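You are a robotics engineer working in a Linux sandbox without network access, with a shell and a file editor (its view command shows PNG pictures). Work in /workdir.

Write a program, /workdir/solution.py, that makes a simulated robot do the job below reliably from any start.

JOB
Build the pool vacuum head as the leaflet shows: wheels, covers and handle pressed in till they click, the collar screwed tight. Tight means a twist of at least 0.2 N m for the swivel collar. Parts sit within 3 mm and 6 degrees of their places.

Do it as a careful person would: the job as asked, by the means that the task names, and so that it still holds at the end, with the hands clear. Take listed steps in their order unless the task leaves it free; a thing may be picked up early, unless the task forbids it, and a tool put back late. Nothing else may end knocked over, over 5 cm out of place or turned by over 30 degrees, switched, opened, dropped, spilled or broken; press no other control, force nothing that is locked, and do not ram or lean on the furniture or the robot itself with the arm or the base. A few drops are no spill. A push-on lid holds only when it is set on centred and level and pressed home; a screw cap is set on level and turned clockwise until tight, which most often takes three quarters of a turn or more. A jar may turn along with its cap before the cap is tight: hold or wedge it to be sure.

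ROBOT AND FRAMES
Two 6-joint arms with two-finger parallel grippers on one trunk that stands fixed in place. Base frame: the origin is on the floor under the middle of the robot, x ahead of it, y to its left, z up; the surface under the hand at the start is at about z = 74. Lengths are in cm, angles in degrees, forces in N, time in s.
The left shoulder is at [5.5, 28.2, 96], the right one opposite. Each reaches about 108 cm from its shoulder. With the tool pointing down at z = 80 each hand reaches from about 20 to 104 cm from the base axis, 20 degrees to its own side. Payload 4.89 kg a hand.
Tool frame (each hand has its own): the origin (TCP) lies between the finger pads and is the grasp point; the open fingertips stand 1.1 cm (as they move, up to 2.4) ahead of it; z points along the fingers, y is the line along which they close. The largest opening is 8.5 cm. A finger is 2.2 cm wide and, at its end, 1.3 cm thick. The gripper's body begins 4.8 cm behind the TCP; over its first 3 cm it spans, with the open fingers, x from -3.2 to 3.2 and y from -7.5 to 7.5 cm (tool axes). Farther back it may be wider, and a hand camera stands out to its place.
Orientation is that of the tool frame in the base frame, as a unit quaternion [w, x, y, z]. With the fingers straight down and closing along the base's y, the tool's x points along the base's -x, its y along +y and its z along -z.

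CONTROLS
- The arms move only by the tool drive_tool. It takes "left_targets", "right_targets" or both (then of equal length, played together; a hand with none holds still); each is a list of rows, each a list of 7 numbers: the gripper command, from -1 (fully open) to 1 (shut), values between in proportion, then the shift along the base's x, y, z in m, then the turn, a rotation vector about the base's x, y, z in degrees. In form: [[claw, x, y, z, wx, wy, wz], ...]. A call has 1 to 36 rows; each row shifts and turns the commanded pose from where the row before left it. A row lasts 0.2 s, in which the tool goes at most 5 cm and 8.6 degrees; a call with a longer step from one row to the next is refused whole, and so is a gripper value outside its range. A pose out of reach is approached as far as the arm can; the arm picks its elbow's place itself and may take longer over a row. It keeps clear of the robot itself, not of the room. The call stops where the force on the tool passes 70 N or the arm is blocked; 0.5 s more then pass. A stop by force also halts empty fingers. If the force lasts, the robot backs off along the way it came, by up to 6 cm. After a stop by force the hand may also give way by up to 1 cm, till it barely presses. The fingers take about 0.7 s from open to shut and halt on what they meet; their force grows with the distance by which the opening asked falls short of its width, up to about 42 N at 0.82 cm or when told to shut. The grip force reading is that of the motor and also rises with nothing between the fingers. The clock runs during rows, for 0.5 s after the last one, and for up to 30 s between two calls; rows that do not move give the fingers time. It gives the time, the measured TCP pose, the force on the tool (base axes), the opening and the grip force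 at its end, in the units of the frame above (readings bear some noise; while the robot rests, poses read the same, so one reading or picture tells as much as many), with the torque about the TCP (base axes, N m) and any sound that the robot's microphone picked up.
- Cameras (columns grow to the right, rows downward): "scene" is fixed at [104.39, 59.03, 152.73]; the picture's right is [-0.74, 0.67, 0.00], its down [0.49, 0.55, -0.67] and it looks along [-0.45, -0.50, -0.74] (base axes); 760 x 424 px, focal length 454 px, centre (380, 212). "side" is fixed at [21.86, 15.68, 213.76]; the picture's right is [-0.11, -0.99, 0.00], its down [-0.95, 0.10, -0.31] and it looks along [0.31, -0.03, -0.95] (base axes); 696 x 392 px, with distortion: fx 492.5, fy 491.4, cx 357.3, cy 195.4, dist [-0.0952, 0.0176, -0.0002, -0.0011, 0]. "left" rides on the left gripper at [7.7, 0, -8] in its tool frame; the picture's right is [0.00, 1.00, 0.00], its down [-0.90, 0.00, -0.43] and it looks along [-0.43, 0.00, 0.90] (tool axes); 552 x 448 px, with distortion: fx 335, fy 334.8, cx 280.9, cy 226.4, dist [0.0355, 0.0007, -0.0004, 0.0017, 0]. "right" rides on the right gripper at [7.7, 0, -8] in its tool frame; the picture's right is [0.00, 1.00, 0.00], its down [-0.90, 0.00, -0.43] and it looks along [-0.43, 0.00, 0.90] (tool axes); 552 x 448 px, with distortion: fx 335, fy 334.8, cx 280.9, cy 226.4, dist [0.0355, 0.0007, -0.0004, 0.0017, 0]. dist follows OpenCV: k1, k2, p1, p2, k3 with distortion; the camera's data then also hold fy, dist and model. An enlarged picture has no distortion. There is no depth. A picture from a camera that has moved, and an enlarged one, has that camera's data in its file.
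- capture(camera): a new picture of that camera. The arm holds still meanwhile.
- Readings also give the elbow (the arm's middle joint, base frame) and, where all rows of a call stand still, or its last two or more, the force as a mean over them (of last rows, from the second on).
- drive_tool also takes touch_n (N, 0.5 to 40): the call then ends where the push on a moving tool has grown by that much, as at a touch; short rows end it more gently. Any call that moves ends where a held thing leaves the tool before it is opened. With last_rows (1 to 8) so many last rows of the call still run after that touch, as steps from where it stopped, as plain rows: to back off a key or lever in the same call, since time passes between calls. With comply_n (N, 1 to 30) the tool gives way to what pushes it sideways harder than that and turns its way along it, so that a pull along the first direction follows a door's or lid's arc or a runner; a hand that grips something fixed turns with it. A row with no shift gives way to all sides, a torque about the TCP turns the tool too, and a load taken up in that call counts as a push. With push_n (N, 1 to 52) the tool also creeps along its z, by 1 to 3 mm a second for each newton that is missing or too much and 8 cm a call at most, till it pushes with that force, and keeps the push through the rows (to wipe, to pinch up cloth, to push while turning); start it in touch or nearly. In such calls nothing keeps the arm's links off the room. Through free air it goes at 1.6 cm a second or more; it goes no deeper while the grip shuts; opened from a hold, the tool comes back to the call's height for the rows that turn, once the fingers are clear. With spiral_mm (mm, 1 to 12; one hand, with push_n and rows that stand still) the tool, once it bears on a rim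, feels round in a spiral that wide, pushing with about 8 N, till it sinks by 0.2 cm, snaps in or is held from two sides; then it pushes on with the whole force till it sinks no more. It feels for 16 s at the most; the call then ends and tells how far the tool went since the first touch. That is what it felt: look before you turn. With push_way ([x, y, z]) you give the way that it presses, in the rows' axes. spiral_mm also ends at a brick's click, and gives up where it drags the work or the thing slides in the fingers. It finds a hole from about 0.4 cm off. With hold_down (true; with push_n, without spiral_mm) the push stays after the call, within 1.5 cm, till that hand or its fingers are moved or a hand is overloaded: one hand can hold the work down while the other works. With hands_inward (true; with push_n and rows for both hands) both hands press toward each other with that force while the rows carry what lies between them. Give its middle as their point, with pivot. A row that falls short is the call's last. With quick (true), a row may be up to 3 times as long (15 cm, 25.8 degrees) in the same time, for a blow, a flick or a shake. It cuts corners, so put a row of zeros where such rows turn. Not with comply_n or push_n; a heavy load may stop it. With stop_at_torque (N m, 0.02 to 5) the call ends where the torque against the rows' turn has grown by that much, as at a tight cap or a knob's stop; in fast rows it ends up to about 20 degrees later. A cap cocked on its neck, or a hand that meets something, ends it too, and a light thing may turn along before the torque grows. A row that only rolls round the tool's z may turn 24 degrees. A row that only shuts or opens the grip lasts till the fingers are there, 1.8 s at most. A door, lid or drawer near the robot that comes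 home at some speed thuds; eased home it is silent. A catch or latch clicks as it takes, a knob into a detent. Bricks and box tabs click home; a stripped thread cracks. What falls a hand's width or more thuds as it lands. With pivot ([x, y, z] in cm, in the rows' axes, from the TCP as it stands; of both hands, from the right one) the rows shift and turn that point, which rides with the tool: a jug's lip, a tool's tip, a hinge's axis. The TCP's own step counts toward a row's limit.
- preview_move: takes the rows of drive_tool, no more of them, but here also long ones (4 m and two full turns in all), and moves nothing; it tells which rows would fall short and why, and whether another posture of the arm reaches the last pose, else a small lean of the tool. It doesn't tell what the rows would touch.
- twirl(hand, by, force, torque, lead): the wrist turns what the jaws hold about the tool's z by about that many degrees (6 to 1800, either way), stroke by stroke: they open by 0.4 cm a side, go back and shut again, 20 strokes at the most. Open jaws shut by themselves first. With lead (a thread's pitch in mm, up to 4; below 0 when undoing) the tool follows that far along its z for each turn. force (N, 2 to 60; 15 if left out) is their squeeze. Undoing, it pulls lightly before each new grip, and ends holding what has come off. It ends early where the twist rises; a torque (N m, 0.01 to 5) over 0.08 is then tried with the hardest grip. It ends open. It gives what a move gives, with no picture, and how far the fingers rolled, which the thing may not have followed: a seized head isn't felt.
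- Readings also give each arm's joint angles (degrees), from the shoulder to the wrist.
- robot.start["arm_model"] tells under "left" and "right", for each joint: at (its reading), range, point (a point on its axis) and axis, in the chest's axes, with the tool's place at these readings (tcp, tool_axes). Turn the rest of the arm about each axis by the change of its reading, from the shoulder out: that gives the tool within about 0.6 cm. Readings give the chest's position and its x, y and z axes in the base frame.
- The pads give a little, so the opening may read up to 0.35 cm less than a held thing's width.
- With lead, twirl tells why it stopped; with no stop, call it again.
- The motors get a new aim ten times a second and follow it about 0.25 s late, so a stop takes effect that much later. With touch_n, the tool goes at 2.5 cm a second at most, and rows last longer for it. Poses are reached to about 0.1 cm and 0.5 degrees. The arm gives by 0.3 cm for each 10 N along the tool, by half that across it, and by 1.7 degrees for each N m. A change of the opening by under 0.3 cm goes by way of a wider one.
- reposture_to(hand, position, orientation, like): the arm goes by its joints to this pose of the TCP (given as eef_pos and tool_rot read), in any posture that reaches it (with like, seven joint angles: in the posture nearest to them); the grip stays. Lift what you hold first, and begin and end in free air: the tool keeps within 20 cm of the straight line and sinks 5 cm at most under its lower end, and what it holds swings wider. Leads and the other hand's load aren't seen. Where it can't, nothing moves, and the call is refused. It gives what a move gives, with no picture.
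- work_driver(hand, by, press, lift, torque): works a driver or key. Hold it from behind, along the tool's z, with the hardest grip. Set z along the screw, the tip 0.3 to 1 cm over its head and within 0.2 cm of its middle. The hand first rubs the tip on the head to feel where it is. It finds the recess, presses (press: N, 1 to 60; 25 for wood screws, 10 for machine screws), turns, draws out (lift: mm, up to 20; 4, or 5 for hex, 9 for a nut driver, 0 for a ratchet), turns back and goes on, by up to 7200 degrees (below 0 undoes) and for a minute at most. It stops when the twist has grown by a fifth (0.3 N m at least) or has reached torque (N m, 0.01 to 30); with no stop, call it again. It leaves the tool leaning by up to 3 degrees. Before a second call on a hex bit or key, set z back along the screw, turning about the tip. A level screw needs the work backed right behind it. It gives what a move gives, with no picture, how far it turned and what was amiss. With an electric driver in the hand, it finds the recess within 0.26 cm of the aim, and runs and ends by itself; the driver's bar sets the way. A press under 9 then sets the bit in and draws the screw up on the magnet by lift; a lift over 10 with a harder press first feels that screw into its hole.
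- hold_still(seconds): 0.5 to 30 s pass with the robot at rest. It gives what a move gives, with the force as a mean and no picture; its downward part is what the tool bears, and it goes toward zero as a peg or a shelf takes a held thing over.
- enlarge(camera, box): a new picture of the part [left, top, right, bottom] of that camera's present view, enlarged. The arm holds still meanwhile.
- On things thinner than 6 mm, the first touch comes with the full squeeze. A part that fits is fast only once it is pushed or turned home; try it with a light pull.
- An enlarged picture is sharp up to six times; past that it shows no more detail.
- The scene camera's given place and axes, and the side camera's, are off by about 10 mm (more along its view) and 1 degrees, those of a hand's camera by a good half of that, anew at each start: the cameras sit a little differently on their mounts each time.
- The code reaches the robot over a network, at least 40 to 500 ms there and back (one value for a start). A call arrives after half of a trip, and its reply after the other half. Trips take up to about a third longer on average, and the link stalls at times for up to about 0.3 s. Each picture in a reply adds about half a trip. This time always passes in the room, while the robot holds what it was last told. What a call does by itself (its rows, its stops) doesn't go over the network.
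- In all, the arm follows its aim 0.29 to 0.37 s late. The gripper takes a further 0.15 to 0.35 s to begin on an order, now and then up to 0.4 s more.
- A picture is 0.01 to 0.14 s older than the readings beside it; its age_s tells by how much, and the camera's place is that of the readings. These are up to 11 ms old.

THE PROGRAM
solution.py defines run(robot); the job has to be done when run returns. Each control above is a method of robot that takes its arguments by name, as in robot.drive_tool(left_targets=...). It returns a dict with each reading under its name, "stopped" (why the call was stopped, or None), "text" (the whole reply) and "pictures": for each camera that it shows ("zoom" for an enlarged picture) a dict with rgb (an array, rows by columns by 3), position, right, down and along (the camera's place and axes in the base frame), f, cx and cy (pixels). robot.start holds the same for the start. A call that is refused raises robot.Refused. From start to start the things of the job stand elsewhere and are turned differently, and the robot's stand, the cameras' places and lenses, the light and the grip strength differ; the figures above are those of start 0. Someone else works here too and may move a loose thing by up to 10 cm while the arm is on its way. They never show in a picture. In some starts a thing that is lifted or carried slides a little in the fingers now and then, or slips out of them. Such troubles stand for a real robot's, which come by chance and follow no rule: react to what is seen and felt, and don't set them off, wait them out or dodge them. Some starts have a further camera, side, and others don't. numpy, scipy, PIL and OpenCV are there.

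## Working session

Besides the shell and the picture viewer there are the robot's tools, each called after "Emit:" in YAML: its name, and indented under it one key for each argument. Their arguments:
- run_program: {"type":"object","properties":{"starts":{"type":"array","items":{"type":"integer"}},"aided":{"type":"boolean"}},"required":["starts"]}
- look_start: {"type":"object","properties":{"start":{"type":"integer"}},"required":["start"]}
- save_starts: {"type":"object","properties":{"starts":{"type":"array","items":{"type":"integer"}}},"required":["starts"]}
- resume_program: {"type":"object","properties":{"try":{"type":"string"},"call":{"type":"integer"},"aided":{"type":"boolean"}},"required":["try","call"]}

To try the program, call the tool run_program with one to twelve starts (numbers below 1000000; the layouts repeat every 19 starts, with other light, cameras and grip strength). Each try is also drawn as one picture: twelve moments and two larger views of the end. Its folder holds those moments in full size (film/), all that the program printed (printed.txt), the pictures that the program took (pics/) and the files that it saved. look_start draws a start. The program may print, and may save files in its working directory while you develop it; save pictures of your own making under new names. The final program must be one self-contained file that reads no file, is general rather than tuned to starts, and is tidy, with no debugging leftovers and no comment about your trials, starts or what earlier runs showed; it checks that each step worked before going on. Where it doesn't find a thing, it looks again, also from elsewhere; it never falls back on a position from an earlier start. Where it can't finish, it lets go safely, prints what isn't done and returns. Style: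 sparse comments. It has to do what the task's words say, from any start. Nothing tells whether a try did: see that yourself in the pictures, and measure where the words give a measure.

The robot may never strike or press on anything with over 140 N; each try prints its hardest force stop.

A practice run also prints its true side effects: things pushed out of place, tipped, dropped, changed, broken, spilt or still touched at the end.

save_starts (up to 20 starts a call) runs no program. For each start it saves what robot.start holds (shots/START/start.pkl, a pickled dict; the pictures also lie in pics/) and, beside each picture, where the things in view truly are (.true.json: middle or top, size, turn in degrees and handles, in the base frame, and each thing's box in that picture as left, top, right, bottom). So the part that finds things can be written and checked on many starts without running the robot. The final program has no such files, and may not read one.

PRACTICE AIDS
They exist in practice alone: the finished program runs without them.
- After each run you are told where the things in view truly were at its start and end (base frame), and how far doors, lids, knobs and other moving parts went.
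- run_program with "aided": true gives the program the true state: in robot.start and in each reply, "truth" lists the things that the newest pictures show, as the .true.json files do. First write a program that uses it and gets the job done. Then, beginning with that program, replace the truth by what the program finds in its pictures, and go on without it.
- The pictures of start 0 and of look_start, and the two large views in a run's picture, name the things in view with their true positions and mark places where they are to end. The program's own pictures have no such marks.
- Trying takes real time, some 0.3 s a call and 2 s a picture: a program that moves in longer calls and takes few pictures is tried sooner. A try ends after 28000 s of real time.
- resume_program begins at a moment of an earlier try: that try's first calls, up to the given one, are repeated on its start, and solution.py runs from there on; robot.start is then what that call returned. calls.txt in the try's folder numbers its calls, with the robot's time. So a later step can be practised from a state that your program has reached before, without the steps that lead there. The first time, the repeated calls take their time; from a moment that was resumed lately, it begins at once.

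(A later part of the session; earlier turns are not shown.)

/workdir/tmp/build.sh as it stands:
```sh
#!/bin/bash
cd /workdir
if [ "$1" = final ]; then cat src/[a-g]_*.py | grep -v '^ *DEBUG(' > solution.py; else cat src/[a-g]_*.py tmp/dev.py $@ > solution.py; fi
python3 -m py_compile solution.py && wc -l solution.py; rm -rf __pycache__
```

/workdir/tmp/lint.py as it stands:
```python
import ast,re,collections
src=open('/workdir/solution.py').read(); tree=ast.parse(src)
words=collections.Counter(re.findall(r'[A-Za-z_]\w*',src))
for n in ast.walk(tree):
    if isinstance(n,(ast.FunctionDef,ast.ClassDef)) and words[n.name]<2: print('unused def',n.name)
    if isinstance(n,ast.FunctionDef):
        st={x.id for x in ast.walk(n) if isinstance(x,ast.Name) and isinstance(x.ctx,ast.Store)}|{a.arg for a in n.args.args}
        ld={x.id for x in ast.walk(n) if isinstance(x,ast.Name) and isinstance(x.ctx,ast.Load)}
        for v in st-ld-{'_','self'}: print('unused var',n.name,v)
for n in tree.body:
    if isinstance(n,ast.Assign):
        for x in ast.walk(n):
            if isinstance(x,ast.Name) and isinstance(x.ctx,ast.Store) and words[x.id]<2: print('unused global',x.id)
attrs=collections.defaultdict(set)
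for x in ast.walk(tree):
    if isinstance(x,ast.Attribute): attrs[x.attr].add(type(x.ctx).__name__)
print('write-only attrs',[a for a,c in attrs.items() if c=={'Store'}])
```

```bash
cd /workdir && cat src/c_vision.py src/d_arm.py
```

```text
# ---------------------------------------------------------------- vision

TABLE_COLOUR = np.array([126.0, 146, 126])


def greenness(rgb):
    return np.log(rgb + 8) @ [-0.5, 1, -0.5]


class View:
    """A picture without distortion; mount is the camera's offset from its stated place, blockers are in the way."""

    def __init__(self, picture, mount, blockers=()):
        rgb = picture['rgb']
        self.f, self.centre = picture['f'], np.array([picture['cx'], picture['cy']])
        if picture.get('dist') is not None:
            lens = np.array([[self.f, 0, picture['cx']], [0, picture.get('fy', self.f), picture['cy']], [0, 0, 1]])
            plain = lens.copy()
            plain[1, 1] = self.f
            maps = cv2.initUndistortRectifyMap(lens, np.array(picture['dist'], float), None, plain,
                                               rgb.shape[1::-1], cv2.CV_32FC1)
            rgb = cv2.remap(rgb, *maps, cv2.INTER_LINEAR, borderMode=cv2.BORDER_REPLICATE)
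        self.smooth = cv2.GaussianBlur(rgb.astype(np.float32), (0, 0), 0.8)
        self.size = np.array(rgb.shape[1::-1])
        u, _, vt = np.linalg.svd(np.stack([picture[k] for k in ('right', 'down', 'along')], 1))
        self.stated = pose(picture['position'], u @ vt)
        self.mount = mount
        self.blockers = blockers
        self.update()

    def update(self):
        self.T = self.stated @ self.mount
        self.back, self.eye = inverse(self.T), self.T[:3, 3]
        self.blocked = self.silhouette(self.blockers)
        self.blocked[:6], self.blocked[-6:], self.blocked[:, :6], self.blocked[:, -6:] = 1, 1, 1, 1

    def silhouette(self, bodies):
        """A mask of the convex bodies, each given by points."""
        mask = np.zeros(self.size[::-1], np.uint8)
        for points in bodies:
            pixels, depth = self.project(points)
            if (depth > 2).any():
                cv2.fillConvexPoly(mask, cv2.convexHull(pixels[depth > 2].round().astype(np.int32)), 1)
        return mask

    def colours(self):
        """Masks of the colours, with the camera's cast taken out by the table, the greenest thing in sight."""
        patches = cv2.resize(self.smooth, None, fx=1 / 8, fy=1 / 8, interpolation=cv2.INTER_AREA).reshape(-1, 3)
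        greens = greenness(patches)
        gains = TABLE_COLOUR / (np.median(patches[greens > np.percentile(greens, 95) - 0.03], 0) + 1)
        glaring = self.smooth.max(2, keepdims=True) > 250
        rgb = np.minimum(self.smooth * gains, np.where(glaring, 255 * gains.min(), np.inf))
        cool = rgb[..., 2] - rgb[..., 0]
        blue, wood = cool > 30, (cool < -20) & (cool < -0.25 * rgb[..., 0])
        grey = (greenness(rgb) < 0.55 * greenness(TABLE_COLOUR)) & ~blue & ~wood
        return {'blue': blue, 'wood': wood, 'grey': grey, 'table': ~(grey | blue | wood),
                'white': grey & (rgb[..., 1] > TABLE_COLOUR[1])}

    def edge_distances(self):
        """For each of eight directions of the normal, each pixel's distance to such an edge."""
        dx, dy = (cv2.Sobel(self.smooth, cv2.CV_32F, k, 1 - k) for k in (1, 0))
        edges = cv2.Canny(dx.astype(np.int16), dy.astype(np.int16), 20, 36, L2gradient=True) > 0
        twice = np.arctan2(2 * (dx * dy).sum(2), (dx * dx - dy * dy).sum(2))
        chosen = [edges & (np.cos(twice - k * np.pi / 4) > 0.75) for k in range(8)]
        distances = [cv2.distanceTransform(np.uint8(~mask), cv2.DIST_L2, 3) for mask in chosen]
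        return np.uint8(np.minimum(distances, 255).round())

    def project(self, points):
        q = apply(self.back, points)
        depth = np.maximum(q[..., 2], 1e-3)
        return self.f * q[..., :2] / depth[..., None] + self.centre, depth

    def rays(self, pixels):
        flat = (pixels - self.centre) / self.f
        return np.concatenate([flat, np.ones_like(flat[..., :1])], -1) @ self.T[:3, :3].T

    def cells(self, points):
        """Row and column of each point; those outside the picture fall on its blocked border."""
        pixels = np.clip(self.project(points)[0] + 0.5, 0, self.size - 1).astype(int)
        return pixels[..., 1], pixels[..., 0]

    def sees(self, points, others=()):
        return (self.blocked[self.cells(points)] == 0) & ~hidden(points, self.eye, others)

    def outline(self, shape, T, others=()):
        """Visible edge points of a shape: own coordinates, pixels, normals in the picture, cm per pixel."""
        edges = shape.outline(apply(inverse(T), self.eye))
        edges = edges[self.sees(apply(T, edges[:, :3]), others)]
        pixels, depth = self.project(apply(T, edges[:, :3]))
        ahead, _ = self.project(apply(T, edges[:, :3] + 0.01 * edges[:, 3:]))
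        return edges[:, :3], pixels, unit(ahead - pixels)[:, ::-1] * [1, -1], depth / self.f

    def sample(self, image, pixels):
        pixels = pixels.astype(np.float32)
        return cv2.remap(image, pixels[..., 0], pixels[..., 1], cv2.INTER_LINEAR, borderMode=cv2.BORDER_REPLICATE)

    def nearest_edges(self, pixels, normals, reach):
        """For each pixel, the offset along its normal to the likeliest edge, and that edge's clearness."""
        count = int(min(np.ceil(reach.max()), 60)) + 2
        steps = np.arange(-count, count + 1.0)
        across = pixels[:, None] + steps[:, None] * normals[:, None]
        along = 1.5 * normals[:, None, ::-1] * [1, -1]
        lanes = [self.sample(self.smooth, across + k * along) for k in (-1, 0, 1)]
        slope = np.linalg.norm(np.gradient(sum(lanes) / 3, axis=1), axis=2)
        askew = np.linalg.norm(lanes[2] - lanes[0], axis=2) / 3
        peak = (slope[:, 1:-1] >= slope[:, :-2]) & (slope[:, 1:-1] > slope[:, 2:])
        clear = np.clip(slope - 1.5 * askew - 1.0, 0, None)[:, 1:-1]
        clear = peak * clear / (clear + 4)
        best = np.argmax(clear * np.exp(-(steps[1:-1] / reach[:, None]) ** 2), 1)
        rows = np.arange(len(pixels))
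        a, b, c = (slope[rows, best + k] for k in range(3))
        offset = steps[best + 1] + np.clip(0.5 * (a - c) / np.minimum(a - 2 * b + c, -1e-6), -0.5, 0.5)
        return offset, clear[rows, best] * (np.abs(offset) < 1.5 * reach)

    def match(self, shape, T, reach, others=()):
        """Edge points of the shape, each with the normal of the sight plane through its edge in the picture."""
        points, pixels, normals, scale = self.outline(shape, T, others)
        if not len(points):
            return points, points, scale, scale
        offset, clear = self.nearest_edges(pixels, normals, np.maximum(reach / scale, 1.5))
        found = pixels + offset[:, None] * normals
        planes = unit(np.cross(self.rays(found), self.rays(found + normals[:, ::-1] * [1, -1])))
        return points, planes, clear, scale


def edge_weights(miss, clear, scale, reach):
    spread = np.maximum(0.35 * reach, 0.7 * scale)
    return clear / (1 + (miss / spread) ** 2) ** 2 / (0.08 ** 2 + scale ** 2)


def stiffness(shift, tilt, R=np.eye(3)):
    """Weights that hold a pose within the given spreads along and about the axes R."""
    weights = np.zeros((6, 6))
    weights[:3, :3] = R @ np.diag(np.ones(3) / np.square(shift)) @ R.T
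    weights[3:, 3:] = R @ np.diag(np.ones(3) / np.radians(tilt) ** 2) @ R.T
    return weights


FREE = stiffness(2, 30)
LEVEL = stiffness((5, 5, 0.005), (0.02, 0.02, 60))
SETTLED = stiffness((1, 1, 0.08), 30)


def fit(shape, T, views, reaches, held=LEVEL, others=()):
    """Moves the pose till the shape's edges lie on the edges in the views."""
    start, spin = T, np.r_[0, 0, 0, T[:3, :3] @ shape.axis]
    held = held + 1e8 * np.outer(spin, spin)
    for reach in reaches:
        matches = [(view.eye, *view.match(shape, T, reach, others)) for view in views]
        for _ in range(4):
            drift = np.r_[T[:3, 3] - start[:3, 3], cv2.Rodrigues(T[:3, :3] @ start[:3, :3].T)[0].ravel()]
            H, g = held.copy(), held @ drift
            for eye, points, planes, clear, scale in matches:
                arms = points @ T[:3, :3].T
                miss = ((arms + T[:3, 3] - eye) * planes).sum(1)
                J = np.hstack([planes, np.cross(arms, planes)])
                JW = J.T * edge_weights(miss, clear, scale, reach)
                H, g = H + JW @ J, g + JW @ miss
            T = twisted(T, -np.linalg.solve(H, g))
    return T


def search(shape, poses, shifts, views, others=(), slack=0.4):
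    """Tries each pose at each shift against the edges in the views; the best first, as (score, pose)."""
    found = []
    for T in poses:
        total, count = np.zeros(len(shifts)), 10
        for view in views:
            outline = view.outline(shape, T, others)
            points, _, normals, scale = (rows[::len(rows) // int(15 * shape.radius + 20) + 1] for rows in outline)
            way = np.rint(np.arctan2(normals[:, 1], normals[:, 0]) * 8 / np.pi).astype(int) % 8
            rows, columns = view.cells(apply(T, points) + shifts[:, None])
            miss = view.edge_distances[way, rows, columns] * scale
            total += np.maximum(1 - (miss / np.hypot(slack, 1.5 * scale)) ** 2, 0).sum(1)
            count += len(points)
        found.append((total.max() / count, shifted(T, shifts[total.argmax()])))
    return sorted(found, key=lambda item: -item[0])


def agreement(shape, T, views, others=()):
    """How well the shape's visible edges show in the views, from 0 to 1."""
    total, count = 0.0, 20
    for view in views:
        points, planes, clear, scale = view.match(shape, T, 0.08, others)
        miss = ((apply(T, points) - view.eye) * planes).sum(1)
        total += (np.minimum(1.5 * clear, 1) * np.exp(-0.5 * (miss / np.maximum(0.06, scale)) ** 2)).sum()
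        count += len(points)
    return total / count


def calibrate(shape, poses, views):
    """From a level shape's pose as each view shows it: its true pose, and the camera's mount."""
    mount, T = views[0].mount, pose(poses[0][:3, 3], turn(EZ, yaw_of(poses[0])))
    prior = np.zeros((12, 12))
    prior[:6, :6], prior[6:, 6:] = stiffness(5, (0.02, 0.02, 60)), stiffness(1, 1)
    for reach in (None, 0.2, 0.12, 0.08):
        matches = []
        for view, seen_at in zip(views, poses):
            points, planes, clear, scale = view.match(shape, T if reach else seen_at, reach or 0.1)
            matches.append((view, points, planes @ view.T[:3, :3], clear, scale))
        for _ in range(4):
            drift = np.r_[np.zeros(6), mount[:3, 3], cv2.Rodrigues(mount[:3, :3])[0].ravel()]
            H, g = prior.copy(), prior @ drift
            for view, points, planes, clear, scale in matches:
                camera, R = view.stated @ mount, view.stated[:3, :3]
                planes = planes @ camera[:3, :3].T
                arms = points @ T[:3, :3].T
                sights = arms + T[:3, 3] - camera[:3, 3]
                miss = (sights * planes).sum(1)
                J = np.hstack([planes, np.cross(arms, planes), -planes @ R, -np.cross(sights, planes) @ R])
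                JW = J.T * edge_weights(miss, clear, scale, reach or 10)
                H, g = H + JW @ J, g + JW @ miss
            step = -np.linalg.solve(H, g)
            T = twisted(T, step[:6])
            mount[:] = twisted(mount, step[6:])
        for view in views:
            view.update()
    return T


def ground_plan(views, colour, grid, masks=None):
    """For each point of the grid, the share of the views seeing it that show the colour there."""
    shown, seen = np.zeros((2, *grid.shape[:2]), np.float32)
    for view, mask in zip(views, masks or [view.blocked for view in views]):
        cells = view.cells(grid)
        visible = mask[cells] == 0
        seen += visible
        shown += visible & view.colours[colour][cells]
    return shown / (seen + 0.3)


def level_grid(centre, span, step):
    points = centre + lattice((span, span, 0), step)
    return points.reshape(int(np.sqrt(len(points))), -1, 3)


def sweep(views, marks, centre, span, yaws, step=1.0):
    """The level pose near centre whose marks (colour, weight, points) best show their colours, with its score."""
    reach = int(span / step)
    rim = int(max(np.linalg.norm(points[:, :2], axis=1).max() for _, _, points in marks) / step) + 1
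    scores = np.zeros((len(yaws), 2 * reach + 1, 2 * reach + 1), np.float32)
    for colour, weight, points in marks:
        for z in np.unique(points[:, 2]):
            grid = level_grid(centre + z * EZ, (reach + rim) * step, step)
            plan = weight / len(points) * ground_plan(views, colour, grid)
            for score, yaw in zip(scores, yaws):
                for i, j, _ in np.rint(points[points[:, 2] == z] @ turn(EZ, yaw).T / step).astype(int) + rim:
                    score += plan[i:i + 2 * reach + 1, j:j + 2 * reach + 1]
    k, i, j = np.unravel_index(scores.argmax(), scores.shape)
    return pose(centre + step * np.array([i - reach, j - reach, 0]), turn(EZ, yaws[k])), scores.max()


# ---------------------------------------------------------------- arms

DOWN = np.diag([-1.0, 1, -1])
CAMERA_AT, CAMERA_AXIS = np.array([7.7, 0, -8]), unit(np.array([-0.43, 0, 0.9]))
ARM_OFFSET, WRIST_LINK, WRIST_BACK = 13.4, 10.0, 24.2
LONGEST, SHORTEST, MOST_ROLL, WIDEST = 80.9, 18.0, 170, 8.5

Posture = namedtuple('Posture', 'spare roll wound joints')


def fingertip(gap):
    return 2.42 - 0.0315 * max(gap - 2, 0) ** 2


def gripper(gap):
    """Fingers, knuckles, body and, last, the camera, in the tool frame."""
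    tip, solids = fingertip(gap), []
    for s in (-1, 1):
        solids += [Solid((1.1, 0.675, 1.9), (0, s * (gap / 2 + 0.675), tip - 1.9)),
                   Solid((1.8, 1.5, 1.2), (0, s * (gap / 2 + 1.7), tip - 4.7))]
    return Shape(solids + [Solid((2.0, 1.6, 3.0), (0, s * 5.9, -6.6)) for s in (-1, 1)] + [
        Solid((3.2, 4.3, 3.0), (0, 0, -7.8)), Solid((4.5, 5.0), (0, 0, -15.0)),
        Solid((1.5, 2.0, 2.3), (-4.0, 0, -10.2)), Solid((3.7, 2.2, 2.5), (6.7, 0, -9.7))], step=3)


TWIRLING = Shape([Solid((7.8, 2), (*BOSS, 8)), Solid((11, 3.5), (*BOSS, 12)), Solid((7, 12), (*BOSS, 26))], step=2)
GRIPPERS = {quarter: gripper(quarter / 4) for quarter in range(35)}


def gripper_at(gap):
    return GRIPPERS[int(np.clip(round(4 * gap), 0, 34))]


def facing(yaw, pitch=0, roll=0):
    """A tool orientation; a positive pitch turns the fingers toward the camera's side."""
    return turn(EZ, yaw) @ turn(EY, pitch) @ turn(EX, roll) @ DOWN


def lean_and_yaw(T):
    lean = aligning(-EZ, T[:3, 2])
    return turn_vector(lean), yaw_of(lean.T @ T[:3, :3] @ DOWN)


def looking_at(target, distance, R):
    return pose(target - R @ (CAMERA_AT + distance * CAMERA_AXIS), R)


class Trouble(Exception):
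    """A step did not go as planned."""


class Impasse(Exception):
    """The job cannot be finished."""


SETBACKS = Trouble, ValueError, cv2.error


class Rig:
    """The robot and its newest readings."""

    def __init__(self, robot):
        self.robot, self.reading, self.mover = robot, robot.start, None

    def call(self, control, **arguments):
        try:
            reply = getattr(self.robot, control)(**arguments)
        except self.robot.Refused as refusal:
            self.mover = None
            if control != 'hold_still':
                self.call('hold_still', seconds=0.5)  # a call may be broken off midway
            raise Trouble(f'{control} was refused: {refusal}') from refusal
        if 'left_eef_pos' in reply:
            self.reading = reply
        return reply


class Hand:
    def __init__(self, rig, side):
        self.rig, self.side = rig, side
        self.sign = 1 if side == 'left' else -1
        self.base = np.array(rig.reading['chest position']) + rig.reading['arm_model'][side]['point'][0]
        self.mount = np.eye(4)
        self.opening = WIDEST
        self.aim = self.lately = self.T
        self.heard = ''
        self.part, self.width = None, 0
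        self.barred = [(self.base[0] + 12, -self.base[1], 33)]  # circles the wrist keeps out of; first the other arm

    def read(self, name):
        return self.rig.reading[f'{self.side}_{name}']

    @property
    def T(self):
        w, *v = self.read('tool_rot')
        return pose(self.read('eef_pos'), Rotation.from_quat([*v, w]).as_matrix())

    @property
    def gap(self):
        return self.read('finger_gap')

    @property
    def holds(self):
        return self.part is not None and self.width - 0.7 < self.gap < self.width + 0.4

    def solve(self, T):
        """For tool poses: the reach to spare, the last joint's roll, the wound-up yaw, points on wrist and forearm."""
        z = T[..., :3, 2]
        wrist = T[..., :3, 3] - WRIST_BACK * z - self.base
        far = np.maximum(np.hypot(wrist[..., 0], wrist[..., 1]), ARM_OFFSET)
        heading = np.arctan2(wrist[..., 1], wrist[..., 0]) + self.sign * np.arcsin(ARM_OFFSET / far)
        left = np.stack([-np.sin(heading), np.cos(heading), 0 * heading], -1)
        link = unit(np.cross(z, left))
        knee = wrist - WRIST_LINK * link
        end = knee + self.sign * ARM_OFFSET * left
        span = np.linalg.norm(end, axis=-1)
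        roll = np.degrees(np.arctan2((link * T[..., :3, 1]).sum(-1), -(link * T[..., :3, 0]).sum(-1)))
        spare = np.where((span > SHORTEST) & (np.abs(roll) < MOST_ROLL), LONGEST - span, -np.inf)
        joints = np.stack([wrist, knee, (knee + end) / 2, end, 0.85 * end + 2 * EZ], -2) + self.base
        return Posture(spare, roll, np.degrees(heading) - roll, joints)

    def unbarred(self, posture):
        circles = np.array(self.barred)
        return (np.linalg.norm(posture.joints[..., :1, :2] - circles[:, :2], axis=-1) > circles[:, 2]).all(-1)

    def between(self, A, B, step):
        """Poses on the straight way from A to B, turning the way that the wrist has room for."""
        (lean_a, yaw_a), (lean_b, yaw_b) = lean_and_yaw(A), lean_and_yaw(B)
        spin = yaw_b - yaw_a
        spin += 360 * round((self.solve(B).wound - self.solve(A).wound - spin) / 360)
        count = int(np.ceil(max(apart(A, B) / step, (abs(spin) + np.linalg.norm(lean_b - lean_a)) / 8.3, 1)))
        return [pose(A[:3, 3] + t * (B[:3, 3] - A[:3, 3]),
                     turn(lean_a + t * (lean_b - lean_a), 1) @ facing(yaw_a + t * spin))
                for t in np.arange(1, count + 1) / count]

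    def take_over(self):
        """While the other arm moves, this one's aim is reset to where it stands."""
        if self.rig.mover is not self:
            self.rig.mover, self.aim = self, self.T

    def drive(self, rows, **options):
        claw = 1 - 2 * self.opening / WIDEST
        rows = [[float(value) for value in (claw, *row)] for row in rows]
        reply = self.rig.call('drive_tool', **{f'{self.side}_targets': rows}, **options)
        self.heard += str(reply.get('heard') or '')
        return reply['stopped']

    def follow(self, poses, **options):
        """Drives through the poses; returns why it stopped short, if it did."""
        self.take_over()
        for first in range(0, len(poses), 36):
            path = [self.aim] + poses[first:first + 36]
            stopped = self.drive([np.r_[(B[:3, 3] - A[:3, 3]) / 100, turn_vector(B[:3, :3] @ A[:3, :3].T)]
                                  for A, B in zip(path, path[1:])], **options)
            reached = int(np.argmin([apart(T, self.T) for T in path])) if stopped else len(path) - 1
            self.lately = path[max(reached - 4, 0)]
            if stopped:
                self.settle(path[reached], unit(path[-1][:3, 3] - path[0][:3, 3]))
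                return stopped
            self.settle(path[-1])
        return None

    def settle(self, goal, stopped_along=np.zeros(3)):
        """Each move lands a little off by chance, so only part of the miss is taken as lasting."""
        miss = self.T[:3, 3] - goal[:3, 3]
        askew = turn_vector(self.T[:3, :3] @ goal[:3, :3].T)
        if np.linalg.norm(miss) > 1.5 or np.linalg.norm(askew) > 3:
            self.aim = self.T
        else:
            short = (miss @ stopped_along) * stopped_along
            self.aim = turned(shifted(goal, short + 0.35 * (miss - short)), turn(askew, 0.35))

    def go(self, T, step=4.5, **options):
        self.take_over()
        return self.follow(self.between(self.aim, T, step), **options)

    def grip(self, opening):
        self.take_over()
        self.opening = float(np.clip(opening, 0, WIDEST))
        self.drive([np.zeros(6)])

    def twirl(self, **options):
        """Returns why it stopped, if it did; the fingers end open."""
        try:
            reply = self.rig.call('twirl', hand=self.side, **options)
        except Trouble:
            self.grip(self.opening)
            raise
        self.rig.mover, self.aim, self.opening = self, self.T, min(self.gap, WIDEST)
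        DEBUG('  twirl', reply['stopped'], reply['fingers rolled'], self.T[:3, 3], self.gap, self.read('joint angles')[-1])
        return str(reply['stopped'])

    def view(self, picture=None):
        picture = picture or self.rig.call('capture', camera=self.side)['pictures'][self.side]
        *in_sight, _ = gripper_at(self.gap).skins
        return View(picture, self.mount, [apply(self.T, skin) for skin in in_sight])

    def within_reach(self, T):
        """The pose, drawn toward the arm's base as far as need be."""
        while -np.inf < (spare := self.solve(T).spare) < 0.1 and np.linalg.norm((self.base - T[:3, 3])[:2]) > 40:
            T = shifted(T, (0.2 - spare) * unit((self.base - T[:3, 3]) * [1, 1, 0]))
        return T

    def bearing(self, point):
        x, y, _ = point - self.base
        return np.degrees(np.arctan2(y, x))
```

```bash
cd /workdir && cat src/e_scene.py src/f_plan.py
```

```text
# ---------------------------------------------------------------- what lies on the table

TILTS = [turn(R @ EX, 28) for R in turns(EZ, 8)]
EDGE_ROOM = 14
SURE = 0.41


class Part:
    def __init__(self, kind, T):
        self.kind, self.T = kind, T


def footprint(shape, T):
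    return cv2.convexHull(apply(T, shape.skin)[:, :2].astype(np.float32))


def clearest(views, point, count, others=()):
    """The nearest views that have the surroundings of the point in sight, those with nothing before it first."""
    around = point + lattice((2, 2, 0), 2)
    open_views = [view for view in views if view.sees(around).mean() > 0.75]
    return sorted(open_views, key=lambda view: np.linalg.norm(view.eye - point)
                  + 30 * hidden(around, view.eye, others).mean())[:count]


def likeness(shape, T, views, others):
    """How well edges and colour bear out a part: grey within its outline, and no unexplained grey just outside."""
    inside, outside = [], []
    for view in views:
        mask = view.silhouette(apply(T, skin) for skin in shape.skins)
        rim = cv2.dilate(mask, np.ones((13, 13))) > cv2.dilate(mask, np.ones((5, 5)))
        known = view.silhouette(apply(U, skin) for other, U in others if other is not PLATE for skin in other.skins)
        inside.append(view.colours['grey'][mask > view.blocked])
        outside.append(view.colours['grey'][rim > view.blocked | known])
    inside, outside = (np.r_[np.concatenate(flags), 0].mean() for flags in (inside, outside))
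    return agreement(shape, T, views, others) * min(2.5 * inside, 1) * (1 - 0.7 * outside)


class Scene:
    def __init__(self):
        self.plate = None
        self.top = None
        self.fixtures = []
        self.loose = []
        self.fitted = []
        self.leads = []

    @property
    def table(self):
        return self.plate[2, 3] - PLATE_HEIGHT

    def on_plate(self, but=()):
        return [(part.kind.shape, self.plate @ part.T) for part in self.fitted if part not in but]

    def parts_near(self, point, reach, but=()):
        things = self.on_plate(but) + [(part.kind.shape, part.T) for part in self.loose if part not in but]
        return [(shape, T) for shape, T in things if np.linalg.norm(T[:3, 3] - point) < reach + shape.radius]

    def leaflets(self):
        return [(shape, T) for shape, T, _ in self.fixtures if shape is LEAFLET]

    def unfastened(self, seat):
        """The fitted parts round a seat that have not clicked in and that no later part covers."""
        near = [part for part in self.fitted if apart(part.T, seat) < 3]
        return [part for part in near if not part.kind.clicks and part.kind is near[-1].kind]

    def missing(self):
        known = [part.kind for part in self.loose + self.fitted]
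        return [kind for kind in KINDS if known.count(kind) < len(kind.seats)]

    def open_seats(self, kind):
        return [seat for seat in kind.seats if not any(p.kind is kind and apart(p.T, seat) < 1 for p in self.fitted)]

    def loosen(self, parts):
        for part in parts:
            self.fitted.remove(part)
            self.loose.append(Part(part.kind, self.plate @ part.T))

    def lose(self, part):
        self.loose.remove(part)
        self.leads.append(part.T[:3, 3])

    def review(self, view):
        """Forgets the loose parts whose places the view shows to be bare."""
        for part in self.loose[:]:
            sight = view.eye - part.T[:3, 3]
            points = apply(part.T, part.kind.shape.skin)
            if np.linalg.norm(sight) < 50 and angle_between(sight, EZ) < 55 and view.sees(points).mean() > 0.8:
                if view.colours['grey'][view.silhouette([points]) > view.blocked].mean() < 0.15:
                    DEBUG('gone', part.kind.name, part.T[:3, 3])
                    self.lose(part)

    def obstacles(self, but=(), beside=()):
        """Points on everything that stands on the table, each with the room to leave round it."""
        things = [(shape, T, 0) for shape, T in [(PLATE, self.plate), *self.on_plate(but)]] + [*self.fixtures, *beside]
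        things += [(part.kind.shape, part.T, 0.15) for part in self.loose if part not in but]
        return np.vstack([np.c_[apply(T, shape.skin), np.full(len(shape.skin), pad)] for shape, T, pad in things])

    def from_edge(self, point):
        return cv2.pointPolygonTest(self.top, (float(point[0]), float(point[1])), True)

    def inward(self, point):
        """The shift that takes a point well away from the table's edges."""
        low, high = self.top.min(0)[0] + EDGE_ROOM, self.top.max(0)[0] - EDGE_ROOM
        return np.r_[np.clip(point[:2], low, high) - point[:2], 0]

    def overhangs(self, points):
        """Whether any of the points juts out past the table's ends, where the room is not known."""
        (near, right), (_, left) = self.top.min(0)[0], self.top.max(0)[0]
        beyond = np.maximum(points[..., 1] - left, right - points[..., 1])
        return (beyond > 3 + 1.5 * np.maximum(near + 12 - points[..., 0], 0)).any(-1)

    def plate_in(self, view, span, depth=0.0, either_way=False, hiding=()):
        """The plate's pose as one view shows it, sought up to span aside and depth along the line of sight."""
        T, shape = self.plate, PLATE.carrying([(part.kind.shape, part.T) for part in self.fitted])
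        if span:
            T, _ = sweep([view], PLATE_MARKS, T[:3, 3], span, yaw_of(T) + 2 * np.arange(-span, span + 1), 0.5)
        sight = unit(view.eye - T[:3, 3])
        shifts = np.vstack([lattice((1.2, 1.2, 0), 0.3) + k * sight for k in lattice((depth, 0, 0), 0.8)[:, 0]])
        poses = [turned(T, turn(EZ, a + b)) for a in (0, 180)[:1 + either_way] for b in (-4, -2, 0, 2, 4)]
        held = stiffness((2, 2, depth + 0.03), (0.3 * depth + 0.02, 0.3 * depth + 0.02, 10))
        fits = [fit(shape, T, [view], (0.4, 0.2, 0.12), held, hiding)
                for _, T in search(shape, poses, shifts, [view], hiding)[:2]]
        return max(((agreement(shape, T, [view], hiding), T) for T in fits), key=lambda item: item[0])

    def calibrate_on(self, views):
        """Fits the plate and the camera's mount to the views, the clearest first; True where all agree."""
        for span, depth in ((8, 3.2), (4, 1.6), (4, 1.6)):
            found = [self.plate_in(view, span, depth, either_way=True) for view in views]
            best = max(score for score, _ in found)
            chosen = [(T, view) for (score, T), view in zip(found, views) if score > 0.75 * best]
            self.plate = calibrate(PLATE, *zip(*chosen))
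            for view in views:
                view.update()
            scores = [agreement(PLATE, self.plate, [view]) for view in views]
            DEBUG('calibrated', len(chosen), self.plate[:3, 3], yaw_of(self.plate), views[0].mount[:3, 3], np.array(scores))
            if len(chosen) == len(views) and min(scores) > 0.48:
                return True
        return min(scores) > 0.48

    def find_fixtures(self, views):
        centre = self.plate[:3, 3] - PLATE_HEIGHT * EZ
        self.fixtures = []
        for shape, marks, yaws, pad in ((LEAFLET, LEAFLET_MARKS, range(-60, 61, 4), LEAFLET_PADS),
                                        (HOLDER, HOLDER_MARKS, range(0, 180, 5), 0.05)):
            T, score = sweep(views, marks, centre, 60, yaws)
            DEBUG('fixture', T[:3, 3], yaw_of(T), score)
            if score > 0.4:
                self.fixtures.append((shape, fit(shape, T, clearest(views, T[:3, 3], 5), (1, 0.5, 0.25)), pad))
        grid = level_grid(centre, 90, 1)
        green = np.uint8(cv2.GaussianBlur(ground_plan(views, 'table', grid), (0, 0), 0.7) > 0.5)
        _, labels, sizes, _ = cv2.connectedComponentsWithStats(cv2.dilate(green, np.ones((5, 5))))
        largest = labels == 1 + sizes[1:, cv2.CC_STAT_AREA].argmax()
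        self.top = cv2.convexHull(grid[largest & (green > 0)][:, :2].astype(np.float32))

    def grey_plan(self, views, grid):
        """Where on the grid something grey or white stands."""
        corners = np.c_[self.top[:, 0], np.full(len(self.top), self.table)]
        border = np.vstack([line(a, b, 2)[:, :3] for a, b in zip(corners, np.roll(corners, 1, 0))])
        leaflet = [apply(T, shape.skin) for shape, T in self.leaflets()]
        masks = [cv2.dilate(view.blocked | view.silhouette(leaflet) | 1 - view.silhouette([border]), np.ones((11, 11)))
                 for view in views]
        share = np.maximum(*(ground_plan(views, 'grey', grid + z * EZ, masks) for z in (1.75, 3.1)))
        plan = np.uint8(cv2.GaussianBlur(share, (0, 0), 0.8) > 0.45)
        cv2.drawContours(plan, cv2.findContours(plan, cv2.RETR_EXTERNAL, cv2.CHAIN_APPROX_NONE)[0], -1, 1, -1)
        return plan

    def recognise(self, places, kinds, views, fallen):
        """The likeliest part at one of the places, with its score; a fallen one may lie any way and higher up."""
        seed = places.mean(0)
        others = self.parts_near(seed, 6) + self.leaflets()
        views = clearest(views, seed + 1.5 * EZ, 4, others)
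        if not views:
            return 0, None
        shifts = np.vstack([places - seed + z * EZ for z in ((0, 0.7, 1.4, 2.0) if fallen else (0,))])

        def likeliest(choices, count):
            guesses = [(score, kind, T) for kind, poses in choices
                       for score, T in search(kind.shape, poses, shifts, views[:3], others)[:2]]
            return [(kind, T) for _, kind, T in sorted(guesses, key=lambda guess: -guess[0])[:count]]

        def leaning(kind, T):
            T = fit(kind.shape, T, views, (0.5, 0.3, 0.2, 0.12), FREE, others)
            return 0.9 * likeness(kind.shape, T, views, others), Part(kind, T)

        choices = [(kind, [shifted(T, seed) for T in headings]) for kind in kinds
                   for headings in (kind.headings if fallen or kind is WHEEL else kind.headings[:1])]
        found = []
        for kind, T in likeliest(choices, 8 if fallen else 5):
            T = fit(kind.shape, T, views, (0.4, 0.25, 0.15), LEVEL, others)
            found.append((likeness(kind.shape, T, views, others), Part(kind, T)))
            if (fallen or kind is WHEEL) and len(views) > 1:
                score, part = leaning(kind, T)
                if abs(part.T[2, 3] - T[2, 3]) > 0.5 or angle_between(part.T[2, :3], T[2, :3]) > 10:
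                    found.append((score, part))
        if fallen and len(views) > 2 and max(score for score, _ in found) < 0.45:
            choices = [(kind, [shifted(turned(T, R), seed + 0.6 * EZ) for T in headings[::2] for R in TILTS])
                       for kind in kinds if kind is not HANDLE for headings in kind.headings]
            found += [leaning(kind, T) for kind, T in likeliest(choices, 4)]
        DEBUG('seed', seed[:2], len(views), [(round(s, 2), p.kind.name) for s, p in sorted(found, key=lambda i: -i[0])[:4]])
        return max(found, key=lambda item: item[0])

    def find_parts(self, views, centre, span, least_score=SURE, fallen=True):
        """Adds the missing parts that the views show; returns the places of grey things not recognised."""
        step = 0.4
        grid = level_grid(np.array([*centre[:2], self.table]), span, step)
        plan = self.grey_plan(views, grid)

        def erase(shape, T):
            outline = np.rint((footprint(shape, T) - grid[0, 0, :2]) / step).astype(np.int32)[..., ::-1]
            cv2.fillConvexPoly(plan, outline, 0)
            cv2.polylines(plan, [outline], True, 0, 5)

        for thing in self.parts_near(centre, 2 * span):
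            erase(*thing)
        doubts = []
        while self.missing():
            count, labels, sizes, _ = cv2.connectedComponentsWithStats(plan, connectivity=4)
            if count < 2 or sizes[1:, cv2.CC_STAT_AREA].max() * step ** 2 < 2:
                break
            blob = labels == 1 + sizes[1:, cv2.CC_STAT_AREA].argmax()
            inner = cv2.distanceTransform(np.uint8(blob), cv2.DIST_L2, 3)
            spread = np.ones((9, 9) if fallen else (3, 3))
            places = grid[cv2.dilate(np.uint8(inner > min(0.7 * inner.max(), 3)), spread) > 0]
            score, part = self.recognise(places[::len(places) // 400 + 1], self.missing(), views, fallen)
            if score > least_score and all(apart(part.T, T) > 1.6 for _, T in self.parts_near(part.T[:3, 3], 3)):
                self.loose.append(part)
                erase(part.kind.shape, part.T)
            else:
                doubts.append(places.mean(0))
                plan[blob] = 0
        return doubts


# ---------------------------------------------------------------- planning

DEPTHS = ((1.2, 0), (0.85, 1), (0.55, 2), (0.33, 4), (0.1, 8), (-0.2, 16))
MOST_LEAN, FITTING_LEAN, LIFT, RELEASE = 65, 25, 8.0, 0.9
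ROOMY, SNUG = 0.24, 0.05
CARRYING_LEVELS, CARRYING_STEP = (2, 3, 4, 5, 6, 8.5, 13.5, 22, 33), 2.5

Grasps = namedtuple('Grasps', 'poses widths costs')
Plan = namedtuple('Plan', 'cost hand part grasp width margin')


@functools.cache
def grasps(kind):
    """Tool poses in the part's frame at which only the pads touch it."""
    found = []
    for point, closing, width, cost in kind.grips:
        for R in turns(closing, 36):
            ahead = -R[:, 2]
            for depth, shallow in DEPTHS[:4] if kind in (WHEEL, SWIVEL, HANDLE) else DEPTHS:
                G = pose(point + (depth - fingertip(width)) * ahead, np.c_[np.cross(closing, ahead), closing, ahead])
                found.append((G, width, cost + shallow))
    return Grasps(*map(np.array, zip(*found)))


def lean_of(T):
    return np.degrees(np.arccos(np.clip(-T[..., 2, 2], -1, 1)))


class Planner:
    """Chooses grasps and ways for one hand that keep clear of everything but the given parts."""

    def __init__(self, scene, hand, but=(), beside=()):
        self.scene, self.hand = scene, hand
        self.obstacles = scene.obstacles(but, beside)
        self.movable = self.obstacles[self.obstacles[:, 3] > 0.1]
        self.wound = hand.solve(hand.T).wound
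        self.margin = SNUG if hand.part else ROOMY

    def costs(self, poses, most_lean=MOST_LEAN):
        """What each tool pose costs in lean, stretch and turning; infinite where it is out of reach."""
        costs, lean = np.full(poses.shape[:-2], np.inf), lean_of(poses)
        chosen = lean <= most_lean
        low, high = (self.hand.solve(poses[chosen] + np.outer([0, 0, z, 0], [0, 0, 0, 1])) for z in (0, LIFT))
        spare = np.minimum(low.spare, high.spare)
        cost = 0.4 * lean[chosen] + 0.015 * np.abs(low.wound - self.wound) + 3 * np.clip(2 - spare, 0, 2)
        fine = (spare > 0.3) & (np.abs(low.roll) < 160) & (low.joints[..., 2].min(-1) > self.scene.table + 8)
        costs[chosen] = np.where(fine & self.hand.unbarred(low) & ~self.scene.overhangs(low.joints), cost, np.inf)
        return costs

    def arm_clear(self, T):
        posture = self.hand.solve(T)
        tall = self.obstacles[self.obstacles[:, 2] > posture.joints[:, 2].min() - 9]
        gaps = np.linalg.norm(tall[:, None, :3] - posture.joints, axis=2) - tall[:, 3:]
        return posture.spare > 0 and gaps.min(initial=9) > 6.5 and not self.scene.overhangs(posture.joints)

    def crowding(self, T, width, margin=None):
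        """The cost of having the fingers at T and coming from above; infinite where something is in the way."""
        shut, opened, margin = gripper_at(width), gripper_at(width + RELEASE), margin or self.margin
        if shut.lowest(T) < self.scene.table + max(margin, 0) + 0.1 or shut.room(T, self.obstacles) < margin:
            return np.inf
        above = [shifted(T, z * EZ) for z in (0, 1.5, 4, LIFT)]
        if any(opened.room(U, self.obstacles) < margin for U in above) or not self.arm_clear(T):
            return np.inf
        return 5 * (2 - opened.room(T, self.movable))

    def cheapest(self, poses, costs, width, limit=np.inf, margin=None):
        best = limit, None
        for k in np.argsort(costs)[:30]:
            if costs[k] >= best[0]:
                break
            cost = costs[k] + self.crowding(poses[k], width, margin)
            if cost < best[0]:
                best = cost, k
        return best

    def placing(self, kind, G, width, goal, limit=np.inf):
        """The cheapest of a goal's poses for a part held by the grasp G: (cost, the part's pose)."""
        turned_parts = (goal.rests[:, None] @ kind.likes).reshape(-1, 4, 4)
        upright = lean_of(turned_parts @ G) <= goal.most_lean
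        targets = (goal.frames[:, None] @ turned_parts[upright]).reshape(-1, 4, 4)
        extra = goal.frame_costs[:, None] + np.repeat(goal.rest_costs, len(kind.likes))[upright]
        costs = self.costs(targets @ G) + extra.ravel() + goal.lean_cost * lean_of(targets @ G)
        cost, k = self.cheapest(targets @ G, costs, width, limit)
        return cost, None if k is None else targets[k]

    def plan(self, part, goal, limit, margin):
        """The cheapest way under the limit to take the part to the goal; below 0 the margin lets the fingers brush."""
        kind, best = part.kind, None
        options = grasps(kind)
        picks = part.T @ kind.likes @ options.poses[:, None]
        pick_costs = self.costs(picks)
        leans = lean_of(goal.rests[:, None, None] @ kind.likes[:, None] @ options.poses).min(1)
        place_bounds = np.where(leans <= goal.most_lean, (0.4 + goal.lean_cost) * leans, np.inf)
        place_bounds = (place_bounds + goal.rest_costs[:, None]).min(0) + goal.frame_costs.min()
        bounds = options.costs + pick_costs.min(1) + place_bounds
        for g in np.argsort(bounds):
            if bounds[g] >= limit - 2:
                break
            G, width, cost = (column[g] for column in options)
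            if gripper_at(width + 0.75).distance(apply(inverse(G), kind.shape.skin)).min() < 0.25:
                continue
            pick_cost, k = self.cheapest(picks[g], pick_costs[g], width, limit - cost - place_bounds[g], margin)
            if k is None:
                continue
            place_cost, target = self.placing(kind, G, width, goal, limit - cost - pick_cost)
            if target is not None:
                limit = cost + pick_cost + place_cost
                best = Plan(limit, self.hand, part, kind.likes[k] @ G, width, margin)
        return best

    def bodies(self):
        carried = [(self.hand.part.kind.shape, self.hand.part.T)] if self.hand.part else []
        return [(gripper_at(max(self.hand.opening, self.hand.gap)), np.eye(4))] + carried

    def above_table(self, T):
        return min(shape.lowest(T @ H) for shape, H in self.bodies()) - self.scene.table

    def free(self, T):
        room = min(shape.room(T @ H, self.obstacles) for shape, H in self.bodies())
        return room > 1.2 and self.arm_clear(T)

    def raised(self, T, height):
        return self.hand.within_reach(shifted(T, max(height - self.above_table(T), 0) * EZ))

    def joined(self, stops):
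        step = CARRYING_STEP if self.hand.part else 4.8
        return [T for A, B in zip(stops, stops[1:]) if not np.allclose(A, B) for T in self.hand.between(A, B, step)]

    def exposure(self, T):
        """The risk of a carried part's fall from T: it grows with the height and toward the table's edges."""
        return self.above_table(T) + np.square(self.scene.inward(T[:3, 3])).sum() / 20

    def over_everything(self, track, limit):
        """The track with each pose raised as little as is safe, and what that costs; infinite past the limit."""
        levels, heights, cost = CARRYING_LEVELS if self.hand.part else CARRYING_LEVELS[-3:], [], 0
        for T in track:
            heights.append(next((height for height in levels if self.free(self.raised(T, height))), np.inf))
            cost += self.exposure(self.raised(T, heights[-1])) if heights[-1] < np.inf else np.inf
            if cost >= limit:
                return np.inf, None
        track = [self.raised(T, max(heights[max(k - 1, 0):k + 2])) for k, T in enumerate(track)]
        return cost if all(self.free(T) for T in track) else np.inf, track

    def route(self, goal):
        """Poses that take the hand to the goal: an empty one well above the parts, a carried part low and inland."""
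        hand = self.hand
        hand.take_over()
        ways = [[]]
        if hand.part:
            most = np.linalg.norm((goal - hand.aim)[:2, 3]) / 2
            direct = [hand.aim] + self.joined([hand.aim, goal])
            ways.append([shifted(T, self.scene.inward(T[:3, 3]).clip(-most, most)) for T in (hand.aim, goal)])
            ways += [[shifted(T, 9 * R @ EX)] for T in (direct[len(direct) // 2], hand.aim) for R in turns(EZ, 6)]
        near_side = self.scene.plate[:3, 3] - 8 * EX
        for choices in (ways, [[pose(near_side, facing(hand.bearing(near_side)))]]):
            best = np.inf, None
            for hubs in choices:
                track = [hand.aim] + self.joined([hand.aim, *hubs, goal])
                best = min(best, self.over_everything(track, best[0]), key=lambda choice: choice[0])
            if best[0] < np.inf:
                return self.joined([hand.aim, *best[1], goal])
        raise Trouble('there is no clear way')

    def rest_on_plate(self):
        """A tool pose with the shut fingertips on this hand's end of the plate, leaning away from the middle."""
        plate, poses, costs = self.scene.plate, [], []
        end = np.sign(plate[:3, 0] @ (self.hand.base - plate[:3, 3]))
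        for lean, spin in itertools.product((25, 35, 15, 45), range(0, 360, 90)):
            T = plate @ pose((end * 14.5, 0, 0), facing(0, end * lean) @ turn(EZ, spin))
            T = shifted(T, -fingertip(0) * T[:3, 2])
            poses.append(shifted(T, (plate[2, 3] + 0.5 - gripper_at(0).lowest(T)) * EZ))
            costs.append(abs(lean - 27) - 0.4 * lean)
        _, k = self.cheapest(np.array(poses), self.costs(np.array(poses)) + costs, 0)
        return None if k is None else shifted(poses[k], -0.5 * EZ)

    def over_collar(self, collar):
        """An upright tool pose with the fingers round the collar, where the wrist has room to turn both ways."""
        width = COLLAR.grips[0][2]
        poses = self.scene.plate @ collar.T @ COLLAR.likes @ pose((fingertip(width) - 0.45) * EZ, DOWN)
        _, k = self.cheapest(poses, self.costs(poses) + 0.03 * np.abs(self.hand.solve(poses).roll), width)
        return None if k is None else poses[k]

    def viewpoints(self, target, distance):
        """Free poses from which the camera sees the target, each from another side."""
        found, tall = [], [(part.kind.shape, part.T) for part in self.scene.loose if part.kind is HANDLE]
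        for yaw in (0, -75, 75, -40, 40):
            poses = [looking_at(target, distance + extra, facing(self.hand.bearing(target) + yaw, pitch))
                     for extra in (0, 10) for pitch in (0, -15, -30)]
            found += [T for T in poses if self.above_table(T) > 13 and self.free(T)][:1]
        return sorted(found, key=lambda T: hidden(target + lattice((1, 1, 0), 1), apply(T, CAMERA_AT), tall).any())


Goal = namedtuple('Goal', 'frames frame_costs rests rest_costs most_lean lean_cost')


def seat_goal(scene, seat, most_lean):
    return Goal(scene.plate[None], np.zeros(1), seat[None], np.zeros(1), most_lean, 0.6)


def table_goal(scene, part, fitter, away_from=()):
    """Free spots on the table: best near the part, in the fitter's reach, and upright or with its top toward it."""
    kind, spots = part.kind, []
    obstacles = scene.obstacles([part])
    tree = cKDTree(obstacles[obstacles[:, 2] < scene.table + 13, :2])
    for spot in np.array([*scene.plate[:2, 3], scene.table]) + lattice((39, 54, 0), 3):
        room = min(tree.query(spot[:2])[0], scene.from_edge(spot) - 1) - kind.shape.radius
        if room > 1 and all(np.linalg.norm((spot - place)[:2]) > 17 for place in away_from):
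            too_far = max(np.linalg.norm((spot - fitter.base)[:2]) - 84, 0)
            exposed = 3 * max(5 - room, 0) + 0.7 * np.linalg.norm(scene.inward(spot))
            spots.append((3 * too_far + exposed + 0.1 * np.linalg.norm(spot - part.T[:3, 3]), spot))
    if not spots:
        raise Trouble('there is no free spot on the table')
    chosen = []
    for cost, spot in sorted(spots, key=lambda item: item[0]):
        if len(chosen) < 24 and all(np.linalg.norm(spot - other) > 5 + len(chosen) / 2 for _, other in chosen):
            chosen.append((cost, spot))
    frames = [pose(spot, R) for _, spot in chosen for R in turns(EZ, 12)]
    frame_costs = np.repeat([cost for cost, _ in chosen], 12)
    if part.T[2, 2] < 0.9:
        frame_costs += [0.1 * angle_between(T[:2, 0], (fitter.base - T[:3, 3])[:2]) for T in frames]
    rests = np.array(kind.rests[::2] if kind is WHEEL else kind.rests)
    rest_costs = np.array([angle_between(rest[:3, 2], EZ) for rest in rests])
    return Goal(np.array(frames), frame_costs, rests, rest_costs, MOST_LEAN, 0)
```

```bash
cd /workdir && tmp/build.sh final && python3 tmp/lint.py; echo "--long lines"; awk 'length>120' solution.py; echo "--debug"; grep -n 'DEBUG\|_LOG\|open(\|pickle\|truth\|\.json' solution.py; echo "--comments"; grep -n '#' solution.py; echo "--diff to v3"; diff tmp/final_v3.py solution.py; cp solution.py tmp/final_v4.py; cat tmp/endcheck.py; head -c 1500 tmp/end034.txt
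```

```text
1808 solution.py
unused var sweep score
unused def run
write-only attrs []
--long lines
--debug
--comments
18:# ---------------------------------------------------------------- geometry
219:# ---------------------------------------------------------------- the kit
362:# ---------------------------------------------------------------- vision
616:# ---------------------------------------------------------------- arms
686:                self.call('hold_still', seconds=0.5)  # a call may be broken off midway
703:        self.barred = [(self.base[0] + 12, -self.base[1], 33)]  # circles the wrist keeps out of; first the other arm
823:# ---------------------------------------------------------------- what lies on the table
1052:# ---------------------------------------------------------------- planning
1277:# ---------------------------------------------------------------- the job
1303:    # ---- moving
1347:    # ---- looking
1486:        sideways = [abs((T - expected)[:3, 3] @ R[:, 0]) for T in fits[2:]]  # one view cannot tell this from depth
1521:    # ---- handling
1692:    # ---- deciding
--diff to v3
363a364,370
> TABLE_COLOUR = np.array([126.0, 146, 126])
> 
> 
> def greenness(rgb):
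>     return np.log(rgb + 8) @ [-0.5, 1, -0.5]
> 
> 
402,409c409,417
<         """Masks of the colours, judged against the green of the table."""
<         light = np.log(self.smooth + 8)
<         green = light[..., 1] - (light[..., 0] + light[..., 2]) / 2
<         sample = self.smooth[(green > 0.08) & (np.abs(light[..., 2] - light[..., 0]) < 0.3)][::7]
<         table = np.median(sample, 0) + 8 if len(sample) else np.array([130.0, 150, 130])
<         cool = (self.smooth[..., 2] + 8) * table[0] / table[2] - (self.smooth[..., 0] + 8)
<         blue, wood = cool > 30, (cool < -20) & (cool < -0.25 * self.smooth[..., 0])
<         grey = (green < 0.55 * np.log(table[1] / np.sqrt(table[0] * table[2]))) & ~blue & ~wood
---
>         """Masks of the colours, with the camera's cast taken out by the table, the greenest thing in sight."""
>         patches = cv2.resize(self.smooth, None, fx=1 / 8, fy=1 / 8, interpolation=cv2.INTER_AREA).reshape(-1, 3)
>         greens = greenness(patches)
>         gains = TABLE_COLOUR / (np.median(patches[greens > np.percentile(greens, 95) - 0.03], 0) + 1)
>         glaring = self.smooth.max(2, keepdims=True) > 250
>         rgb = np.minimum(self.smooth * gains, np.where(glaring, 255 * gains.min(), np.inf))
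>         cool = rgb[..., 2] - rgb[..., 0]
>         blue, wood = cool > 30, (cool < -20) & (cool < -0.25 * rgb[..., 0])
>         grey = (greenness(rgb) < 0.55 * greenness(TABLE_COLOUR)) & ~blue & ~wood
411c419
<                 'white': grey & (self.smooth[..., 1] > table[1])}
---
>                 'white': grey & (rgb[..., 1] > TABLE_COLOUR[1])}
import sys, numpy as np
pts = {'R': [(x, y, 0.7) for x in (-14, 14) for y in (-4, 4)], 'W': [(x, y, 0.9) for x in (-8.3, 8.3) for y in (1.1, -1.1)],
       'C': [(x, 0, 1.15) for x in (-8.3, 8.3)], 'S': [(0, 2.6, 3.15)], 'K': [(0, 2.6, 1.3)], 'H': [(0, -5.2, 5.9)]}
period = {'R': 180, 'W': 180, 'C': 90, 'H': 180}
for line in open(sys.argv[1]):
    start, rest = line.split(':')
    items = [(w[0], np.array(w[1:4], float), float(w[4])) for w in (p.split() for p in rest.split(';'))]
    _, at, yaw = items[0]
    best = None
    for da in np.arange(-0.5, 0.51, 0.1):
        a = np.radians(yaw + da); R = np.array([[np.cos(a), -np.sin(a), 0], [np.sin(a), np.cos(a), 0], [0, 0, 1]])
        errs = [(min(np.linalg.norm(R.T @ (p - at + [0, 0, 0.4]) - q) for q in pts[n]), n) for n, p, _ in items[1:]]
        s = sum(e * e for e, _ in errs)
        if best is None or s < best[0]: best = s, errs
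    turn = max(abs((a - yaw + period[n] / 2) % period[n] - period[n] / 2) for n, _, a in items[1:] if n in period)
    print(start, len(best[1]), 'parts; worst %.2f cm (%s); worst turn %.0f deg' % (*max(best[1]), turn))
2070: P 76.2 -4.2 75.8 92; W 77.6 -12.5 76.3 92; W 74.7 4.0 76.3 93; W 75.4 -12.6 76.3 93; W 76.9 4.1 76.3 93; S 73.6 -4.4 78.5 48; R 80.7 -18.0 76.1 92; R 79.6 9.9 76.1 92; R 72.7 -18.4 76.1 93; R 71.6 9.6 76.1 92; C 76.5 -12.5 76.6 -87; C 75.8 4.1 76.6 93; K 73.6 -4.3 76.7 0; H 81.4 -4.0 81.3 -89
2071: P 54.7 7.3 75.8 -91; W 53.7 15.6 76.3 89; W 56.0 15.5 76.3 -91; W 55.5 -1.1 76.3 89; W 53.4 -1.0 76.3 89; S 57.2 7.2 78.5 0; R 50.3 -6.6 76.1 89; R 51.0 21.4 76.1 -91; R 59.0 21.2 76.1 -92; R 58.3 -6.8 76.1 -91; C 54.5 -1.0 76.6 179; C 54.9 15.6 76.6 -1; K 57.3 7.2 76.7 0; H 49.5 7.4 81.3 88
2072: P 60.3 8.0 75.8 -91; W 61.5 16.2 76.3 -90; W 59.0 -0.2 76.3 -90; W 59.3 16.3 76.3 89; W 61.3 -0.2 76.3 -91; S 62.9 8.0 78.5 0; R 64.5 22.0 76.1 89; R 64.1 -6.0 76.1 89; R 56.5 22.1 76.1 -91; R 56.1 -5.9 76.1 -90; C 60.2 -0.3 76.6 89; C 60.4 16.3 76.6 -1; K 62.9 8.0 76.7 0; H 55.1 8.1 81.3 89
2073: P 73.3 -2.9 75.8 -94; W 71.6 -11.1 76.3 86; W 74.9 5.3 76.3 -94; W 72.7 5.5 76.3 -94; W 73.8 -11.3 76.3 -94; S 75.9 -3.1 78.5 0; R 68.3 -16.6 76.1 -94; R 76.3 -17.2 76.1 -94; R 70.2 11.3 76.1 86; R 78.2 10.8 76.1 86; C 72.7 -11.2 76.6 176; C 73.8 5.4 76.6 -4; K 75.9 -3.1 76.7 0; H 68.1 -2.6 81.3 -93
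2074: P 72.9 -2.9 75.8 -90; W 74.1 5.4 76.3 -90; W 74.0 -11.2 76.3 -90; W 71.9 5.5 76.3 90; W 71.8 -11.1 76.3 -90; S 75.5 -2.8 78.5 0; R 68.9 -16.8 76.1 90; R 76.9 -16.9 76.1 89; R 69.0 11.2 76.1 90; R 77.0 11.1 76.1 -90; C 72.9 -11.2 76.6 90; C 73.0 5.4 76.6 -90; K 75.5 -2.9 76.7 0; H 67.7 -2.
```

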